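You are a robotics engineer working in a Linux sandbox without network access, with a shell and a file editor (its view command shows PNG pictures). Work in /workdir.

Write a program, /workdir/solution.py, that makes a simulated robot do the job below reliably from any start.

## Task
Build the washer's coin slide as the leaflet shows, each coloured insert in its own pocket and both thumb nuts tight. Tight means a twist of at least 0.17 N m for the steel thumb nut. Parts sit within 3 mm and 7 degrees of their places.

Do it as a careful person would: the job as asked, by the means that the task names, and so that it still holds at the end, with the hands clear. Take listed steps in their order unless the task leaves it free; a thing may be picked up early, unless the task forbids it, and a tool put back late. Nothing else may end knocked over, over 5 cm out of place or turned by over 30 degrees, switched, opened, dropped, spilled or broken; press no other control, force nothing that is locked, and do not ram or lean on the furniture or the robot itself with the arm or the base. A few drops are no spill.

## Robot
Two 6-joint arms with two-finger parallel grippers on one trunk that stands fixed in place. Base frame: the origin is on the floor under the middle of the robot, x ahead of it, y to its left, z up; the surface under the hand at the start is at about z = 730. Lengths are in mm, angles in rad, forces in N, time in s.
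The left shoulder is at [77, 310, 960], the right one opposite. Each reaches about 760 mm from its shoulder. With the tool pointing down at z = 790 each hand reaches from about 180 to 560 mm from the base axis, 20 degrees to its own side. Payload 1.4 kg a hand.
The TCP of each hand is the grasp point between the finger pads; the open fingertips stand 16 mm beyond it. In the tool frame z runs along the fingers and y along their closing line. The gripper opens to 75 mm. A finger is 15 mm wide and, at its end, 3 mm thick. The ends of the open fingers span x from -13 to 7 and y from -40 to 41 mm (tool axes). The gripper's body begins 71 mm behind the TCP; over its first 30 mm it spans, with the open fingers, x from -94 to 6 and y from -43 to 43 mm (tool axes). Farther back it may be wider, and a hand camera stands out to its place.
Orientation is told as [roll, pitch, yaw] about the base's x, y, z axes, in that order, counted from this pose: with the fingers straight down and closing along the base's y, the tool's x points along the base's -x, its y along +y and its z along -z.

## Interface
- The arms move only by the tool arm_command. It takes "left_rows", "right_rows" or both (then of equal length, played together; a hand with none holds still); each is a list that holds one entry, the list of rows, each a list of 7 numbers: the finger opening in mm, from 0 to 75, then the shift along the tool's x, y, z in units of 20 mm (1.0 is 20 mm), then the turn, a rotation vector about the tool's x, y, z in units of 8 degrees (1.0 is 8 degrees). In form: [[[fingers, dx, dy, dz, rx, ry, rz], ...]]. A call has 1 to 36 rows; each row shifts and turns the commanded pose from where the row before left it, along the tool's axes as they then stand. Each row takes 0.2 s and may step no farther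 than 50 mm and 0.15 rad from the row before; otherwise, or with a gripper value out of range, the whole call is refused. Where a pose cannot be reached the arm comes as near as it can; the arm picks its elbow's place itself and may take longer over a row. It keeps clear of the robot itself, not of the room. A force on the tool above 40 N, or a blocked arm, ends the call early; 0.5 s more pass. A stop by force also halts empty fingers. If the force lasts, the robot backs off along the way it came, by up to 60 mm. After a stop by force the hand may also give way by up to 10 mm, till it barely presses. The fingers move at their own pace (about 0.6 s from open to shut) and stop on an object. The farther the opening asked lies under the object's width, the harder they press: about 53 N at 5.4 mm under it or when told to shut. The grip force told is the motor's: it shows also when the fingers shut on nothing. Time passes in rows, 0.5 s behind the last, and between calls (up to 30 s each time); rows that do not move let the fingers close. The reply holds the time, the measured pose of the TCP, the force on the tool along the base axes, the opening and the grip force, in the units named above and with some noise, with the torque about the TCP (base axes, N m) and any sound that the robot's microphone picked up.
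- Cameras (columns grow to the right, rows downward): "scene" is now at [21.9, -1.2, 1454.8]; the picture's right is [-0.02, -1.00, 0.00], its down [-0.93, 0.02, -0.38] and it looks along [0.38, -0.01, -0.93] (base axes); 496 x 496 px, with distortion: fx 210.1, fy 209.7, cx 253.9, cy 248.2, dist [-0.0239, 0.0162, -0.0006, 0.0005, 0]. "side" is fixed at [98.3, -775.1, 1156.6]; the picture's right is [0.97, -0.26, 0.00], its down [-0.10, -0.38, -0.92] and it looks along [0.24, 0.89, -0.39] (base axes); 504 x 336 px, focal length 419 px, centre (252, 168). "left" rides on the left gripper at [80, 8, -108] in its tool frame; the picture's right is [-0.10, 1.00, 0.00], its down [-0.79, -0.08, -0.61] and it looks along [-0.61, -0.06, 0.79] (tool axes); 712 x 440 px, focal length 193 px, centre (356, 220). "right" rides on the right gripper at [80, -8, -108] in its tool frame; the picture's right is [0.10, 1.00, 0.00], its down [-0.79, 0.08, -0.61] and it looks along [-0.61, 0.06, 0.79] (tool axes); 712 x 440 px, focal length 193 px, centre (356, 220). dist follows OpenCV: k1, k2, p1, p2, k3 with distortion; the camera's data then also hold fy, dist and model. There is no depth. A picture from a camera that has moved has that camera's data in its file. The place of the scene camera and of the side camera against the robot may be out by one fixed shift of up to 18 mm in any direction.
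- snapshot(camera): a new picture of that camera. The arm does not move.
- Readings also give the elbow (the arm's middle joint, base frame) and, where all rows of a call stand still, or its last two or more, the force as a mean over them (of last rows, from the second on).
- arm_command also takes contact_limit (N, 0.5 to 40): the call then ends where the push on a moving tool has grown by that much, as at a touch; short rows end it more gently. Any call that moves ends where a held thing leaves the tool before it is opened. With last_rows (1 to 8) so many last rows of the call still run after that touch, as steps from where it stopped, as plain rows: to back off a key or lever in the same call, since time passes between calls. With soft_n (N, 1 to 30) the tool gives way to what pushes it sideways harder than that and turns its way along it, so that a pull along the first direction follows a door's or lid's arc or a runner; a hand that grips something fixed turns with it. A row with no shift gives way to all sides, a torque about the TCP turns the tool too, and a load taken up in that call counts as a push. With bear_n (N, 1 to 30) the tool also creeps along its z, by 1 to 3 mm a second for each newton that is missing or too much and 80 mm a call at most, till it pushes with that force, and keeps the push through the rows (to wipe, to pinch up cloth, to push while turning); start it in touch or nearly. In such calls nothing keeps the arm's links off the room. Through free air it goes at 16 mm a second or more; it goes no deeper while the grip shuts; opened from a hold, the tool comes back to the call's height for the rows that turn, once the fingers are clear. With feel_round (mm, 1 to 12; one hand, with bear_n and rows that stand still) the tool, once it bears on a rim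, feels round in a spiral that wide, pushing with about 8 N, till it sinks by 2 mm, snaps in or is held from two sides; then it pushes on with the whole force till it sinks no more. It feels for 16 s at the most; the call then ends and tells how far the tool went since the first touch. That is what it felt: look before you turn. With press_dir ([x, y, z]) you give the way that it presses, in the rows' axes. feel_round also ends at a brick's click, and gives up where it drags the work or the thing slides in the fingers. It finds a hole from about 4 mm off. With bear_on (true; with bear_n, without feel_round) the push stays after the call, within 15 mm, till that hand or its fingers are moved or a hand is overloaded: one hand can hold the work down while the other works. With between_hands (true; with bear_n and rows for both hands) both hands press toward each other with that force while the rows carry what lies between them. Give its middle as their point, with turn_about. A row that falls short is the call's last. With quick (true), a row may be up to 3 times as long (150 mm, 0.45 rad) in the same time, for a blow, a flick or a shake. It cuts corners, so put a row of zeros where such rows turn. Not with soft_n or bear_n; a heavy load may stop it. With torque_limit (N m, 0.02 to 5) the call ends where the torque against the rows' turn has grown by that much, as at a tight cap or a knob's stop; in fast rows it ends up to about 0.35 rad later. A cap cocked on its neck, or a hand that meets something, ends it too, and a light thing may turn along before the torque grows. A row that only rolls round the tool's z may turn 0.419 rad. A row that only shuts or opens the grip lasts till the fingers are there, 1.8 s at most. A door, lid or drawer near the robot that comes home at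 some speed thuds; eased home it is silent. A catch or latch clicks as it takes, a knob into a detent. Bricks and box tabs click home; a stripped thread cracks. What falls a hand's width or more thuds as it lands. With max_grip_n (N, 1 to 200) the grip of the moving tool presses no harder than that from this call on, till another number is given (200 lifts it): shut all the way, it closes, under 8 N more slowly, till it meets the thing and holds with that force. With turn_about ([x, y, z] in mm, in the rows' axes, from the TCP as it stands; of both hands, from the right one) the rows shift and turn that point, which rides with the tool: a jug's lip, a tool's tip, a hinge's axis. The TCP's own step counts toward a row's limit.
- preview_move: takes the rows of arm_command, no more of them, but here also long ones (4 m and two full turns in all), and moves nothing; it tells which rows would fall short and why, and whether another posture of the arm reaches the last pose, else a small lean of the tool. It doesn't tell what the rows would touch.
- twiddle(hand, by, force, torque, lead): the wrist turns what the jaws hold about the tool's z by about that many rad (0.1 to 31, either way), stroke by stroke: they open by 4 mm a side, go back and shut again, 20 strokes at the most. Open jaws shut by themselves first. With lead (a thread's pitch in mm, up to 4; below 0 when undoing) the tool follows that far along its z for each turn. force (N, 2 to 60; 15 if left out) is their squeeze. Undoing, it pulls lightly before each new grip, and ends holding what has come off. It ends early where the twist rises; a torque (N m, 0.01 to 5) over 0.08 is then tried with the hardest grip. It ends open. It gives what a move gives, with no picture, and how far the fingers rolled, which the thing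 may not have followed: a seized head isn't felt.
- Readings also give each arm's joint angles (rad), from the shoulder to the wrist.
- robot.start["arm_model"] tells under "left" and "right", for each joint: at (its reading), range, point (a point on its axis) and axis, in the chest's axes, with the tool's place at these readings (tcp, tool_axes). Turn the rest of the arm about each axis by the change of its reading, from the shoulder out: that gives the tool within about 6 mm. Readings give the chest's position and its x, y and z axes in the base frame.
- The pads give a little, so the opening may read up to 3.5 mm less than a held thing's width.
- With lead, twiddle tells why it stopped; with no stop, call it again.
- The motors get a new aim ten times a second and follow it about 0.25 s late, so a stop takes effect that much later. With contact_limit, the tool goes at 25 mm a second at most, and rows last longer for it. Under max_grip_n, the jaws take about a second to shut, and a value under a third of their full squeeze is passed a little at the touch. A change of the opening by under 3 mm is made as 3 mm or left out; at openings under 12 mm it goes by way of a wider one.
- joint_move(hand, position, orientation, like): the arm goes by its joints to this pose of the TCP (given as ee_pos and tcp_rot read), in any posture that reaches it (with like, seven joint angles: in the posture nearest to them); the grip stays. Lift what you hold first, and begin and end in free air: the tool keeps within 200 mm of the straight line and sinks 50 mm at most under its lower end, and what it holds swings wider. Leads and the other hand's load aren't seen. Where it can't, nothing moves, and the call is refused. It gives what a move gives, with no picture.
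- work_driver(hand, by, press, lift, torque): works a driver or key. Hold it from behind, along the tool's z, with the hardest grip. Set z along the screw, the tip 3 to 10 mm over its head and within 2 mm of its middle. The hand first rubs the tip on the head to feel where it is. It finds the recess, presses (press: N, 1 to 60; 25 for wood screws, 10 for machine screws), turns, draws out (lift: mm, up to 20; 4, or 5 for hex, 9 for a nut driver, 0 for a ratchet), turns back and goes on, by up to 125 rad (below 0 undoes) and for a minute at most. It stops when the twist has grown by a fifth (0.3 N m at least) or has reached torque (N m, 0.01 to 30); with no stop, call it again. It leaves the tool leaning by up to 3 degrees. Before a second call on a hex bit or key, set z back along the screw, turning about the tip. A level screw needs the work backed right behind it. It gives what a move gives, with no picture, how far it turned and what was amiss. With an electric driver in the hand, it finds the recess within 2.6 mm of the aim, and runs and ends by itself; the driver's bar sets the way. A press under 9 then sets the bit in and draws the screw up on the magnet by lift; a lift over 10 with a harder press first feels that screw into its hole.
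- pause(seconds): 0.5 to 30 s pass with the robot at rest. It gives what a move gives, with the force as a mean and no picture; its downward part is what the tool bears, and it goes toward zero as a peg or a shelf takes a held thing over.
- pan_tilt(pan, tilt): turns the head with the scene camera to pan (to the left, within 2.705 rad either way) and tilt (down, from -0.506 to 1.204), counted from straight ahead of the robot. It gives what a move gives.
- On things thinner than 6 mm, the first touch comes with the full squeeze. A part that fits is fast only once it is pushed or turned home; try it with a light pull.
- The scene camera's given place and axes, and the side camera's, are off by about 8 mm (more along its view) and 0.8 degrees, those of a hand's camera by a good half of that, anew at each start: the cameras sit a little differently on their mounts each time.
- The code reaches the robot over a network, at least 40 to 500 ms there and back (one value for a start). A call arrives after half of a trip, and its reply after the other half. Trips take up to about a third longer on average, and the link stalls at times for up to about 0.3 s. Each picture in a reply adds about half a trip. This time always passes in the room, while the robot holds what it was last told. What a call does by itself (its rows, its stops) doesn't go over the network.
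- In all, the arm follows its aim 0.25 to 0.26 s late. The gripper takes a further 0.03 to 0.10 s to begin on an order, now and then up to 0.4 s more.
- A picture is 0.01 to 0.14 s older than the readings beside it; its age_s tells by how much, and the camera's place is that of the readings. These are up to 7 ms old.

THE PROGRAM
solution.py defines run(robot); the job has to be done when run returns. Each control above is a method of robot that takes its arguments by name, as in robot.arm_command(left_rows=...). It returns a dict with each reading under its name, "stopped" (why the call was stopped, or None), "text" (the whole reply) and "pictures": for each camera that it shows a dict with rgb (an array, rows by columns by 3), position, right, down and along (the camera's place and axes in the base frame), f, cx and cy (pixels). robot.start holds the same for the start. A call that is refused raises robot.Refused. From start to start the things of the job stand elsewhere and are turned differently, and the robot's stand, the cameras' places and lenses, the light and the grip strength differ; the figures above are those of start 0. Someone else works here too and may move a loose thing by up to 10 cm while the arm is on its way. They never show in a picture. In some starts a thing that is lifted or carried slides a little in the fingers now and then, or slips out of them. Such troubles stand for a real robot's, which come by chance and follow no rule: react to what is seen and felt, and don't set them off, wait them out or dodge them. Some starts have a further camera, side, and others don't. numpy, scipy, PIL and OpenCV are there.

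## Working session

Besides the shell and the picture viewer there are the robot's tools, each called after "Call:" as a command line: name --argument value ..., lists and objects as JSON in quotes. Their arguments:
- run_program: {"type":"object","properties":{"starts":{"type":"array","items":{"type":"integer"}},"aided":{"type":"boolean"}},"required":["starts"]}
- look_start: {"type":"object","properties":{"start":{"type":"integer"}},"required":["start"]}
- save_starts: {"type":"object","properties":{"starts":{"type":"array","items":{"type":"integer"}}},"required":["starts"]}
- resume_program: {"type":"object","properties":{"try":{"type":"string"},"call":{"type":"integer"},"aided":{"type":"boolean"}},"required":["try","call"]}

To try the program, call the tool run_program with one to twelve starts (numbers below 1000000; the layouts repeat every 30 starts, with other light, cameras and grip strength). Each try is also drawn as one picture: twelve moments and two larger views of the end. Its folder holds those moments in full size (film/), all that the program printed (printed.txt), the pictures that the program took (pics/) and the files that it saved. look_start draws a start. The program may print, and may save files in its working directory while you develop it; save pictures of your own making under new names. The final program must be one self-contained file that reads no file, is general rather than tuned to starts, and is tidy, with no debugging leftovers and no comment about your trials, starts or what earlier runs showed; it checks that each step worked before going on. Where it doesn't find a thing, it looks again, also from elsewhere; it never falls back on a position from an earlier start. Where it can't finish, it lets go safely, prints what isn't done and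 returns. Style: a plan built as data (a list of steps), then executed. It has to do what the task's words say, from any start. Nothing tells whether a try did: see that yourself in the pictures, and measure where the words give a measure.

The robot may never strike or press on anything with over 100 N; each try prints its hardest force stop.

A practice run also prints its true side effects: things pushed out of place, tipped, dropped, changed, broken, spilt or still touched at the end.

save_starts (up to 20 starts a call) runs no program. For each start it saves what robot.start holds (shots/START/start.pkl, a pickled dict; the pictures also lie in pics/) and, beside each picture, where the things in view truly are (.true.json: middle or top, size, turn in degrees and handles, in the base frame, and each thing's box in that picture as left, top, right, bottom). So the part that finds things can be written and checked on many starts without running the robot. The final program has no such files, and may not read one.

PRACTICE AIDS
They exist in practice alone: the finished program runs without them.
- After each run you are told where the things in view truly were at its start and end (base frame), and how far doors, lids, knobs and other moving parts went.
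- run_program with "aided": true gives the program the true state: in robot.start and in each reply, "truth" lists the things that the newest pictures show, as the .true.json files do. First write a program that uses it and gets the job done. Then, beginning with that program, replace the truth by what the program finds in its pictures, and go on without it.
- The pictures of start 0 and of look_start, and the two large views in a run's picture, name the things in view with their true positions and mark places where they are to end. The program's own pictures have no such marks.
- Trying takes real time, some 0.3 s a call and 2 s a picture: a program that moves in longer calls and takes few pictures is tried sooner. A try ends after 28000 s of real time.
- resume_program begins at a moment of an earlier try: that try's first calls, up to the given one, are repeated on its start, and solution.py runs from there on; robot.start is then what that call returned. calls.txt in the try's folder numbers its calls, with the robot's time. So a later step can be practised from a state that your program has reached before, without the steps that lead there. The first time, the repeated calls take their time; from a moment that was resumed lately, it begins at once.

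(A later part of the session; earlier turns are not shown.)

View /workdir/v/a.png

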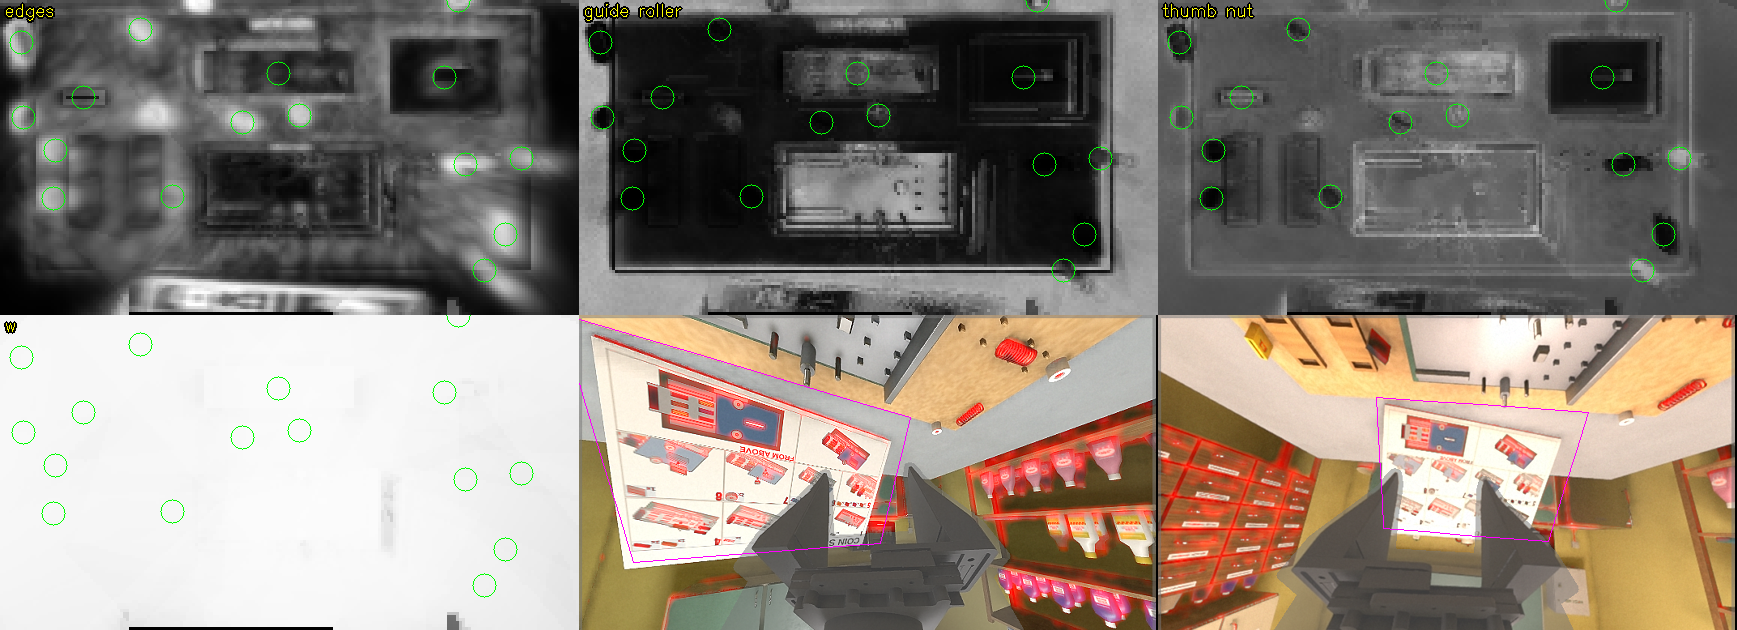

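```bash
cd /workdir && ls && wc -l src/* && cat src/a_geom.py src/b_shape.py
```

```text
__pycache__
ba0.pkl
ba1.py
ba2.py
cal
exp_joint.py
exp_joint2.py
exp_play.py
exp_survey.py
f1.py
finger.pkl
g0.pkl
g1.pkl
g2.pkl
g3.pkl
gauge.py
geo.py
h1.py
h2.py
hpar.pkl
kfit.pkl
kfit.py
kfit2.py
kfit3.py
kin.py
lib.py
match0.pkl
mk.sh
mont.py
o2.py
ortho.py
p1.py
p2.pkl
p2.py
p3.py
p4.py
p5.py
p6.py
pics
play.pkl
plot.py
reach1.py
rect_leaf.py
runs
shots
solution.py
src
start0
t1.py
t10.py
t11.py
t12.py
t13.py
t14.py
t15.py
t16.py
t17.py
t18.py
t19.py
t2.py
t20.py
t21.py
t22.py
t23.py
t24.py
t25.py
t26.py
t27.py
t28.py
t3.py
t4.py
t5.py
t6.py
t7.py
t8.py
t9.py
tstat.py
v
views0.pkl
vtools.py
zoom.py
  140 src/a_geom.py
  139 src/b_shape.py
  161 src/c_models.py
  101 src/c_parts.py
  294 src/d_vision.py
  269 src/e_arm.py
   58 src/f_views.py
  201 src/g_find.py
  145 src/h_bench.py
   22 src/x_dev.py
 1530 total
import copy
import itertools
import math
from functools import lru_cache
from itertools import product

import numpy as np
import cv2
from scipy.spatial.transform import Rotation

# ---------------------------------------------------------------- poses

DEG = math.pi / 180
UP = np.array([0.0, 0.0, 1.0])
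HOME = np.eye(4)
TOOL_DOWN = np.diag([-1.0, 1.0, -1.0])


def rot(vector):
    return cv2.Rodrigues(np.asarray(vector, float))[0]


def rotvec(matrix):
    return Rotation.from_matrix(matrix).as_rotvec()


def rx(a):
    return rot([a, 0, 0])


def ry(a):
    return rot([0, a, 0])


def rz(a):
    return rot([0, 0, a])


def pose(position=(0, 0, 0), turn=None):
    T = np.eye(4)
    T[:3, 3] = position
    if turn is not None:
        T[:3, :3] = turn
    return T


def inv(T):
    return pose(-T[:3, :3].T @ T[:3, 3], T[:3, :3].T)


def apply(T, points):
    return np.asarray(points, float) @ T[:3, :3].T + T[:3, 3]


def nudged(T, twist, pivot):
    """T shifted by twist[:3] and turned by twist[3:] about the pivot."""
    turn = rot(twist[3:])
    return pose(turn @ (T[:3, 3] - pivot) + pivot + twist[:3], turn @ T[:3, :3])


def twist_between(T, T0, pivot):
    """The twist about the pivot that takes T0 to T."""
    D = T @ inv(T0)
    return np.r_[apply(D, pivot) - pivot, rotvec(D[:3, :3])]


def unit(v):
    v = np.asarray(v, float)
    return v / (np.linalg.norm(v, axis=-1, keepdims=True) + 1e-12)


def wrap(a):
    return (a + math.pi) % (2 * math.pi) - math.pi


def tool_turn(yaw, tilt=0.0):
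    """Fingers down, closing level; they lean by tilt toward the heading yaw."""
    return rz(yaw) @ ry(-tilt) @ TOOL_DOWN


# ---------------------------------------------------------------- kinematics

SIDE = {"left": 1.0, "right": -1.0}
JOINT_LOW = np.array([-2.583, -1.536, 0.035, -1.536, 0.035, -2.059])
JOINT_HIGH = np.array([3.019, 2.059, 3.054, 1.536, 3.107, 2.059])
UPPER_ARM, FOREARM, FOREARM_BEND = 264.0, math.hypot(245, 60), math.atan2(60, 245)
WRIST, WRIST_TO_TCP = 74.0, np.array([44.0, 0.0, 166.2])


def chain(hand, q):
    """Tool pose, and a point and the axis of each joint, at the joint angles q."""
    s = SIDE[hand]
    R = rz(-s * q[0])
    foot = np.array([60.0, 300.0 * s, 960.0])
    pitch_axis = R[:, 1]
    shoulder = foot + 20 * R[:, 0]
    elbow = shoulder + R @ ry(q[1]) @ [0, 0, UPPER_ARM]
    cuff = elbow + R @ ry(q[1] + q[2] - FOREARM_BEND) @ [0, 0, FOREARM]
    R = R @ ry(q[1] + q[2] + q[3])
    wrist = cuff + WRIST * R[:, 2]
    swing_axis = -s * R[:, 0]
    R = R @ rx(-s * q[4]) @ ry(q[5])
    roll_axis = R[:, 1]
    R = R @ rx(s * math.pi / 2)
    points = np.array([foot, shoulder, elbow, cuff, wrist, wrist])
    axes = np.array([[0, 0, -s], pitch_axis, pitch_axis, pitch_axis, swing_axis, roll_axis])
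    return pose(wrist + R @ WRIST_TO_TCP, R), points, axes


def forward(hand, q):
    return chain(hand, q)[0]


def jacobian(hand, q):
    T, points, axes = chain(hand, q)
    return np.vstack([np.cross(axes, T[:3, 3] - points).T, axes.T])


def inverse(hand, T, offsets=np.zeros(6)):
    """Joint readings for tool poses (..., 4, 4), and how far (rad) they stay inside the limits."""
    s = SIDE[hand]
    R = T[..., :3, :3]
    w = T[..., :3, 3] - R @ WRIST_TO_TCP - [60.0, 300.0 * s, 960.0]
    heading = np.arctan2(w[..., 1], w[..., 0])
    c, n = np.cos(heading)[..., None], np.sin(heading)[..., None]
    out, side, up = c * R[..., 0, :] + n * R[..., 1, :], c * R[..., 1, :] - n * R[..., 0, :], R[..., 2, :]
    pitch = np.arctan2(out[..., 2], up[..., 2]) % (2 * math.pi)
    swing = np.arccos(np.clip(-s * side[..., 2], -1, 1))
    across = np.cos(pitch)[..., None] * out - np.sin(pitch)[..., None] * up
    roll = np.arctan2(s * across[..., 1], across[..., 0])
    a = np.hypot(w[..., 0], w[..., 1]) - 20 - WRIST * np.sin(pitch)
    b = w[..., 2] - WRIST * np.cos(pitch)
    cos_bend = (a * a + b * b - UPPER_ARM ** 2 - FOREARM ** 2) / (2 * UPPER_ARM * FOREARM)
    bend = np.arccos(np.clip(cos_bend, -1, 1))
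    lift = np.arctan2(a, b) - np.arctan2(FOREARM * np.sin(bend), UPPER_ARM + FOREARM * np.cos(bend))
    elbow = bend + FOREARM_BEND
    q = np.stack([-s * heading, lift, elbow, pitch - lift - elbow, swing, roll], -1) - offsets
    room = np.minimum(q - JOINT_LOW, JOINT_HIGH - q).min(-1)
    stretch = bend - np.maximum(cos_bend - 1, 0) - 0.2 - max(offsets[2], 0)
    return q, np.minimum(room, stretch)


# ---------------------------------------------------------------- shapes and their edges

FACES = 12


def rectangle(x0, x1, y0, y1):
    return np.array([[x0, y0], [x1, y0], [x1, y1], [x0, y1]], float)


def circle(x, y, radius, count):
    a = (np.arange(count) + 0.5) * 2 * math.pi / count
    return np.c_[x + radius * np.cos(a), y + radius * np.sin(a)]


def raised(outline, z):
    return np.c_[outline, np.full(len(outline), z)]


class Shape:
    """A rigid thing made of convex solids, with points sampled along the edges that a camera sees.

    A row of edges holds: point, tangent, length of edge per point, depth of its recess, two face normals."""

    def __init__(self, spacing):
        self.spacing = spacing
        self.solids = []
        self.edges = np.zeros((0, 14))
        self.posts = np.zeros((0, 6))

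    def steps(self, length, least=1):
        count = max(least, int(length / self.spacing + 0.77))
        return (np.arange(count)[:, None] + 0.5) / count

    def line(self, a, b, normal, other):
        length = np.linalg.norm(b - a)
        t = self.steps(length)
        rest = np.r_[(b - a) / length, length / len(t), 0, normal, other]
        self.edges = np.vstack([self.edges, np.c_[a + t * (b - a), np.tile(rest, (len(t), 1))]])

    def solid(self, low, high, edges=("low", "high", "side")):
        """The convex solid between two outlines."""
        corners, count = np.vstack([low, high]), len(low)
        middle = corners.mean(0)
        cap = np.cross(low[1] - low[0], low[2] - low[1])
        normals = unit(np.vstack([np.cross(np.roll(low, -1, 0) - low, high - low), cap, cap]))
        points = np.vstack([low, low[0], high[0]])
        normals *= np.sign(((points - middle) * normals).sum(1))[:, None]
        planes = np.c_[normals, -(normals * points).sum(1)]
        self.solids.append((planes, corners, middle, np.linalg.norm(corners - middle, axis=1).max()))
        for i, j in zip(range(count), np.roll(range(count), -1)):
            if "low" in edges:
                self.line(low[i], low[j], normals[i], normals[count])
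            if "high" in edges:
                self.line(high[i], high[j], normals[i], normals[count + 1])
            if "side" in edges:
                self.line(low[j], high[j], normals[i], normals[j])
        return self

    def box(self, x0, x1, y0, y1, z0, z1, chamfer=0.0, **options):
        """A box, whose foot may be chamfered."""
        outline, c = rectangle(x0, x1, y0, y1), chamfer
        if c:
            self.solid(raised(rectangle(x0 + c, x1 - c, y0 + c, y1 - c), z0), raised(outline, z0 + c),
                       ("low", "side"))
        return self.solid(raised(outline, z0 + c), raised(outline, z1), **options)

    def rim(self, x0, x1, y0, y1, z):
        """The outline of a pocket or a label in a level face."""
        points = raised(rectangle(x0, x1, y0, y1), z)
        for a, b in zip(points, np.roll(points, -1, 0)):
            self.line(a, b, UP, UP)
        return self

    def ring(self, x, y, radius, z, facing=1.0, outer=False, recess=0.0):
        count = len(self.steps(2 * math.pi * radius, 12))
        out, normal = raised(circle(0, 0, 1, count), 0), np.tile(facing * UP, (count, 1))
        sizes = np.tile([2 * math.pi * radius / count, recess], (count, 1))
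        rows = np.c_[[x, y, z] + radius * out, np.cross(UP, out), sizes, normal, out if outer else normal]
        self.edges = np.vstack([self.edges, rows])
        return self

    def post(self, x, y, radius, z0, z1):
        """An upright cylinder."""
        outline = circle(x, y, radius, FACES)
        self.solid(raised(outline, z0), raised(outline, z1), ())
        t = self.steps(z1 - z0).ravel()
        rows = [[x, y, z0 + s * (z1 - z0), radius, side, (z1 - z0) / len(t)] for s in t for side in (-1, 1)]
        self.posts = np.vstack([self.posts, rows])
        return self.ring(x, y, radius, z0, -1, outer=True).ring(x, y, radius, z1, 1, outer=True)

    def skin(self):
        """Points along the edges of all the solids, and across their undersides."""
        points = []
        for _, corners, _, _ in self.solids:
            low, high = np.split(corners, 2)
            for a, b in zip(np.vstack([low, high, low, low[:2]]),
                            np.vstack([np.roll(low, 1, 0), np.roll(high, 1, 0), high, low[len(low) // 2:][:2]])):
                points.append(np.linspace(a, b, int(np.linalg.norm(b - a) / (1.3 * self.spacing)) + 2))
        return np.unique(np.vstack(points).round(2), axis=0)

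    def seen_from(self, eye):
        """Point, tangent and length of each bit of edge that the shape shows to the eye."""
        e, p = self.edges, self.posts
        to_eye = unit(eye - e[:, :3])
        e = e[np.maximum((to_eye * e[:, 8:11]).sum(1), (to_eye * e[:, 11:14]).sum(1)) > 0.05]
        away = eye[:2] - p[:, :2]
        ratio = np.minimum(p[:, 3] / (np.hypot(*away.T) + 1e-9), 1)
        a = np.arctan2(away[:, 1], away[:, 0]) + p[:, 4] * np.arccos(ratio)
        flanks = np.c_[p[:, :3] + p[:, 3:4] * np.c_[np.cos(a), np.sin(a), 0 * a],
                       np.tile(UP, (len(p), 1)), p[:, 5]][ratio < 0.8]
        tested = np.vstack([e[:, :3] + e[:, 7:8] * e[:, 8:11], flanks[:, :3]])
        return np.vstack([e[:, :7], flanks])[~self.hides(tested, eye, -0.25)]

    def hides(self, points, eye, grow):
        """Which of the points lie behind or inside the shape, seen from the eye."""
        hidden = np.zeros(len(points), bool)
        rays = points - eye
        lengths = (rays * rays).sum(1) + 1e-9
        for planes, _, middle, reach in self.solids:
            offset = middle - eye
            along = rays @ offset
            share = np.clip(along / lengths, 0, 1)
            gap = offset @ offset - share * (2 * along - share * lengths)
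            near = np.flatnonzero(gap < (reach + 2 * max(grow, 0)) ** 2)
            if len(near):
                a = points[near] @ planes[:, :3].T + planes[:, 3] - grow
                b = planes[:, :3] @ eye + planes[:, 3] - grow
                t = a / np.where(a == b, 1e-9, a - b)
                enter = np.where(a > 0, np.where(b < 0, t, 2), 0).max(1)
                leave = np.where((a <= 0) & (b > 0), t, 1).min(1)
                hidden[near[enter < leave]] = True
        return hidden

    def holds(self, points, grow):
        """Which of the points (..., 3) lie inside the shape."""
        return np.any([(points @ planes[:, :3].T + planes[:, 3]).max(-1) < grow
                       for planes, _, _, _ in self.solids], 0)
```

```bash
cd /workdir && cat src/c_models.py src/c_parts.py
```

```text
# ---------------------------------------------------------------- the work place
# The work frame has its origin on the board, midway between the two studs; x points away from the robot.

BOARD_HEIGHT = 740.0
TABLE_Z, FLOOR_Z = -10.0, 20.0
BOARD = (-230.0, 110.0, -355.0, 305.0)
TABLE = (-257.0, 460.0, -620.0, 580.0)
PLINTH = (-62.0, 62.0, -139.0, 109.0)
HOUSING = (-49.0, 49.0, -126.0, 100.6)
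PINS = [(38.6, 30.0), (38.6, -30.0), (-38.6, 30.0), (-38.6, -30.0)]
STUDS = [(40.0, 0.0), (-40.0, 0.0)]
PILLAR_TOP, STUD_TOP = 46.4, 63.3
HOLDER = (-121.8, -290.3)


def fixture_shape():
    """The board with its wooden rests, and the housing on its green plinth."""
    shape = Shape(6.0).box(*BOARD, TABLE_Z, 0).rim(-225.1, -211.0, -85.2, 35.0, 0)
    shape.spacing = 3.5
    for y in (-210.2, -290.2):
        shape.box(-69.6, 49.8, y - 18.8, y + 18.8, 0, 7.8)
        for x in (-60, -10, 40):
            shape.rim(x - 4.8, x + 4.8, y - 13.8, y + 13.8, 7.8)
    x, y = HOLDER
    for side in (-1, 1):
        shape.box(*sorted((x + side * 3.1, x + side * 9.1)), y - 28.1, y + 28.1, 0, 11.6)
        shape.box(x - 3.1, x + 3.1, *sorted((y + side * 22.1, y + side * 28.1)), 0, 11.6, edges=("high",))
    for x0, x1, y in ((-195, -105, 141.8), (-195, -105, 239.8), (-200, -133.2, 33.0), (-200, -133.2, -107.1)):
        shape.box(x0, x1, y - 3.8, y + 3.8, 0, 7.6)
    shape.box(*PLINTH, 0, 7.9).rim(-60.3, -51.0, -50.2, 20.1, 7.9).box(*HOUSING, 7.9, FLOOR_Z)
    shape.box(-49, 49, 92.4, 100.6, FLOOR_Z, 46.0).box(-6.2, 6.2, 21.7, 33.3, FLOOR_Z, 28.8)
    for side in (-1, 1):
        shape.box(*sorted((side * 30.4, side * 36.6)), -126.0, -51.4, FLOOR_Z, 29.0)
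    shape.spacing = 2.5
    for x, y in PINS:
        shape.post(x, y, 2.9, FLOOR_Z, 45.0)
    for x, y in STUDS:
        shape.post(x, y, 6.85, FLOOR_Z, PILLAR_TOP).post(x, y, 2.9, PILLAR_TOP, STUD_TOP)
    for x, y in product((-29.1, -9.2, 9.2, 29.1), (52.0, 86.1)):
        shape.box(x - 1.3, x + 1.3, y - 3, y + 3, FLOOR_Z, 27.0)
    for x, y in product((-44.0, -24.0), (143.0, 177.0, 228.0, 262.0)):
        shape.box(x - 1.3, x + 1.3, y - 3, y + 3, 0, 7.3)
    return shape


FIXTURE = fixture_shape()

# ---------------------------------------------------------------- the gripper

# Along a finger: z, x of its back edge, x of its front face, thickness.
FINGER = np.array([[16, -5.0, 5.9, 2.7], [12, -9.2, 5.8, 3.5], [4, -16.3, 6.0, 4.9], [-6, -23.7, 5.5, 7.0],
                   [-18, -36.0, 6.2, 10.2], [-32, -57.0, 6.2, 16.2], [-44, -77.0, 6.0, 21.7],
                   [-54, -92.0, 7.0, 24.2], [-71, -94.0, 7.0, 25.0]])
FULL_OPENING = 75.0
CAMERA_MOUNT = {"left": pose([80.92, 8.28, -107.58], rot([-0.4969, -0.5476, 1.6012])),
                "right": pose([79.86, -7.46, -107.56], rot([-0.5341, -0.4838, 1.4144]))}


def finger_section(row, side, opening):
    z, back, front, thickness = row
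    return raised(rectangle(back, front, side * opening / 2, side * (opening / 2 + thickness)), z)


@lru_cache(maxsize=None)
def gripper_shape(opening):
    """What the gripper hides from its camera, with the outline of its fingers as edges."""
    shape = Shape(2.0).box(-94, 10, -48, 48, -101, -60, edges=()).box(-84, -4, -38, 38, -220, -101, edges=())
    for side in (-1, 1):
        sections = [finger_section(row, side, opening) for row in FINGER]
        for low, high in zip(sections, sections[1:]):
            shape.solid(low, high, ())
        outline = [s[2] for s in sections[6::-1]] + [sections[0][1]]
        outline += [s[0] for s in sections[:5]] if opening > 40 else []
        for a, b in zip(outline, outline[1:]):
            shape.line(a, b, unit([1, 0, -1]), unit([1, 0, -1]))
    return shape


@lru_cache(maxsize=None)
def gripper_points(opening):
    """Points over the gripper and its camera: x, y, z and the level of the terrain that each has to clear."""
    points = []
    for z in (16, 12, 8, 3, -3, -10, -19, -30, -42, -54, -68):
        back, front, thickness = (np.interp(-z, -FINGER[:, 0], FINGER[:, k]) for k in (1, 2, 3))
        level = 0 if z > -15 else 1
        across = np.linspace(back - 1, front + 0.5, 2 + int((front - back) / (7 + 8 * level)))
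        for x, y, side in product(across, (0.8, thickness), (-1, 1)):
            points.append([x, side * (opening / 2 + y), z, level])
    for x, y, z in product((-94, -69, -44, -19, 6), (-43, -15, 15, 43), (-71, -101)):
        points.append([x, y, z, 2])
    for (x, y), z in product(circle(-44, 0, 40, 8), (-130, -165, -200)):
        points.append([x, y, z, 2])
    for x, y, z in product((70, 87, 104), (-20, 0, 20), (-100, -130)):
        points.append([x + (4 if z < -110 else 0), y, z + (x > 100) * -8, 2])
    points += [[x, 0, -120, 2] for x in (25, 48)]
    return np.array(points)


# ---------------------------------------------------------------- heights, for keeping clear of things

GROUND_CORNER, GROUND_CELLS = np.array([-720.0, -800.0]), (1200, 1600)
SIDE_MARGINS, HEIGHT_MARGINS = (1, 4, 10), np.array([0.8, 3.0, 6.0])


def cells(points):
    i = np.clip((points[..., 0] - GROUND_CORNER[0]).astype(np.int32), 0, GROUND_CELLS[0] - 1)
    return i, np.clip((points[..., 1] - GROUND_CORNER[1]).astype(np.int32), 0, GROUND_CELLS[1] - 1)


def stamp(heights, shape, T):
    """Raises a map of heights (1 mm cells) to the top of the shape."""
    for planes, corners, _, _ in shape.solids:
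        corners, planes = apply(T, corners), planes @ inv(T)
        (i0, j0), (i1, j1) = cells(corners.min(0) - 1), cells(corners.max(0) + 2)
        x = (np.arange(i0, i1) + GROUND_CORNER[0] + 0.5)[:, None].astype(np.float32)
        y = (np.arange(j0, j1) + GROUND_CORNER[1] + 0.5)[None, :].astype(np.float32)
        top, bottom = np.full((i1 - i0, j1 - j0), corners[:, 2].max(), np.float32), corners[:, 2].min()
        for a, b, c, d in planes:
            level = -(a * x + b * y + d - 0.3 * math.hypot(a, b)) / (c if abs(c) > 1e-4 else 1e-4)
            top, bottom = (top, np.maximum(bottom, level)) if c <= -1e-4 else (np.minimum(top, level), bottom)
        patch = heights[i0:i1, j0:j1]
        np.maximum(patch, np.where(top >= bottom, top, TABLE_Z), out=patch, casting="unsafe")
    return heights


def height_map(bodies, start=None):
    heights = np.full(GROUND_CELLS, TABLE_Z, np.float32) if start is None else start.copy()
    for shape, T in bodies:
        stamp(heights, shape, T)
    return heights


class Terrain:
    """A map of heights: as it is, a little shrunk, and widened by a few margins."""

    def __init__(self, heights):
        self.heights, self.supports = heights, cv2.erode(heights, np.ones((3, 3), np.uint8))
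        self.levels = np.stack([cv2.dilate(heights, cv2.getStructuringElement(cv2.MORPH_ELLIPSE, (2 * m + 1,) * 2))
                                for m in SIDE_MARGINS])

    def depth(self, poses, points, wider=0):
        """How far the points, carried by each of the poses, would have to rise to be clear."""
        poses, own = poses.astype(np.float32), points[:, 3].astype(int)
        placed = points[:, :3].astype(np.float32) @ poses[..., :3, :3].swapaxes(-1, -2) + poses[..., None, :3, 3]
        i, j = cells(placed)
        return (self.levels[np.minimum(own + wider, 2), i, j] + HEIGHT_MARGINS[own] - placed[..., 2]).max(-1)


def deck_shape():
    """The robot's own deck, mast and shoulders, in the base frame."""
    shape = Shape(50.0).box(-160, 155, -445, 445, 700, 852, edges=()).box(-160, 60, -70, 70, 700, 1400, edges=())
    for y in (-300, 300):
        shape.box(-20, 125, y - 65, y + 65, 700, 1000, edges=())
    return shape


DECK = deck_shape()
LEAFLET_OUTLINE = np.array([[0, -210, 0], [0, 210, 0], [148.5, 210, 257], [148.5, -210, 257]])
LEAFLET = Shape(50.0).solid(raised(rectangle(-2, 170, -212, 212), 0), raised(rectangle(148, 170, -212, 212), 262), ())


# ---------------------------------------------------------------- the parts
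# A part's frame has its origin under its middle, and z up as it is built in; round parts have z along their axis.

QUARTER = math.pi / 2


class Kind:
    """A sort of part.

    tint: mean and spread of its redness, blueness and brightness against the board's wood.
    rests: the ways in which it lies, each with the range of headings that look different.
    flips: half turns that change nothing. lookalikes: turns that change little. grips: see Grasps."""

    def __init__(self, name, shape, tint, rests, flips=(), lookalikes=(), grips=(), weight=0.0, is_round=False):
        self.name, self.shape, self.tint, self.rests = name, shape, np.reshape(tint, (2, 3)), rests
        self.grips, self.weight, self.is_round = grips, weight, is_round
        self.points = shape.skin()
        self.middle = (self.points.min(0) + self.points.max(0)) / 2
        self.radius = np.linalg.norm(self.points - self.middle, axis=1).max()
        self.lookalikes = [self.about_middle(turn) for turn in lookalikes]
        self.flips = [self.about_middle(turn) for turn in (np.eye(3), *flips)]

    def about_middle(self, turn):
        return pose(self.middle - turn @ self.middle, turn)

    def likeness(self, tints):
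        """From 0 to 1: how well tints (..., 3) agree with the kind's."""
        return 1 / (1 + (((tints - self.tint[0]) / self.tint[1]) ** 2).sum(-1) / 6) ** 2


class Part:
    """One part, where it is, and how sure that is (the covariance of a twist about its middle)."""

    def __init__(self, kind, T, doubt=None, fit=0.0):
        self.kind, self.T, self.doubt, self.fit = kind, T, doubt, fit
        self.resting, self.built_in = True, False

    def body(self):
        return self.kind.shape, self.T

    def middle(self):
        return apply(self.T, self.kind.middle)


def roller_shape():
    return Shape(2.5).post(0, 0, 9, 0, 18).ring(0, 0, 3.7, 18).ring(0, 0, 3.7, 0, -1)


def carrier_shape():
    shape = Shape(3.5).box(-101, 101, -29, 29, 0, 13.7, chamfer=1.7).box(87.8, 101, -23.1, 23.1, 13.7, 34)
    shape.rim(-90.8, -77.1, -7, 7, 13.7).rim(-67, -15, -6.64, 6.64, 13.7)
    for x, y in product((7, 53), (-19, 0, 19)):
        shape.rim(x - 13.5, x + 13.5, y - 4.6, y + 4.6, 13.7)
    return shape


def ratchet_shape():
    shape = Shape(2.5).box(-25.5, 25.5, -6, 6, 0, 18.2, chamfer=1.5, edges=("low", "side"))
    for x in (-25.5, 25.5):
        shape.line(np.array([x, -6, 18.2]), np.array([x, 6, 18.2]), UP, np.array([np.sign(x), 0, 0]))
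    for x in np.arange(-21, 22, 6):
        shape.solid(raised(rectangle(x - 3, x + 3, -6, 6), 19), raised(rectangle(x - 1, x + 1, -6, 6), 21),
                    ("side", "high"))
    return shape


def insert_shape(slotted):
    shape = Shape(2.0).box(-13, 13, -4, 4, 0, 27, chamfer=1.5)
    return shape.rim(-11.5, 11.5, -2, 2, 27) if slotted else shape


def cover_shape():
    shape = Shape(4.0).box(-71, 71, -50, 50, 0, 6).box(-39, 12.8, -8, 8, 6, 26).rim(-35.1, 8.9, -3.05, 3.05, 26)
    return shape.ring(26, 40, 3.75, 6).ring(26, -40, 3.75, 6)


def nut_shape():
    return Shape(2.5).post(0, 0, 7, 0, 5.6).post(0, 0, 12.3, 5.6, 16.3).ring(0, 0, 2.6, 16.3).ring(0, 0, 2.6, 0, -1)


UPRIGHT, ON_FACE, ON_SIDE = np.eye(3), rx(QUARTER), ry(QUARTER)
SLAB = dict(rests=[(UPRIGHT, math.pi), (ON_FACE, QUARTER)], lookalikes=[ry(k * QUARTER) for k in (1, 2, 3)])
ROLLER = Kind("guide roller", roller_shape(), [-0.15, 0.25, 0.0, 0.06, 0.08, 0.2], [(UPRIGHT, 0), (ON_SIDE, math.pi)],
              flips=[rx(math.pi)], is_round=True)
CARRIER = Kind("coin carrier", carrier_shape(), [-0.16, 0.2, -0.3, 0.1, 0.15, 0.5], [(UPRIGHT, 2 * math.pi)],
               lookalikes=[rz(math.pi)])
RATCHET = Kind("ratchet bar", ratchet_shape(), [0.1, -0.5, -0.75, 0.1, 0.18, 0.35], [(UPRIGHT, math.pi), (ON_FACE, math.pi)],
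               flips=[rz(math.pi)], lookalikes=[rx(math.pi)])
SPRING = Kind("return spring", Shape(2.5).post(0, 0, 7.5, 0, 43), [0.5, 0.14, -0.9, 0.2, 0.15, 0.3], [(ON_SIDE, math.pi)],
              flips=[rx(math.pi)], is_round=True)
YELLOW, BLUE, GREEN, BLACK = (
    Kind(name + " insert", insert_shape(name != "black"), tint, flips=[rz(math.pi)], **SLAB) for name, tint in (
        ("yellow", [0.05, -0.8, -0.4, 0.1, 0.2, 0.35]), ("blue", [-0.33, 0.65, -0.8, 0.15, 0.17, 0.35]),
        ("green", [-0.6, -0.14, -0.55, 0.15, 0.15, 0.35]), ("black", [-0.08, 0.14, -1.15, 0.1, 0.13, 0.3])))
COVER = Kind("chute cover", cover_shape(), [-0.44, 0.55, -0.1, 0.1, 0.1, 0.3], [(UPRIGHT, 2 * math.pi)], lookalikes=[rz(math.pi)])
NUT = Kind("thumb nut", nut_shape(), [-0.1, 0.1, -0.5, 0.1, 0.15, 0.4],
           [(UPRIGHT, 0), (rx(math.pi), 0), (ON_SIDE, 2 * math.pi), (ry(46.6 * DEG), 2 * math.pi)],
           lookalikes=[rx(math.pi)], is_round=True)
PLATE = Kind("price plate", Shape(2.5).box(-21.5, 21.5, -2.5, 2.5, 0, 42), [-0.05, 0.14, -0.15, 0.1, 0.12, 0.3], **SLAB)
```

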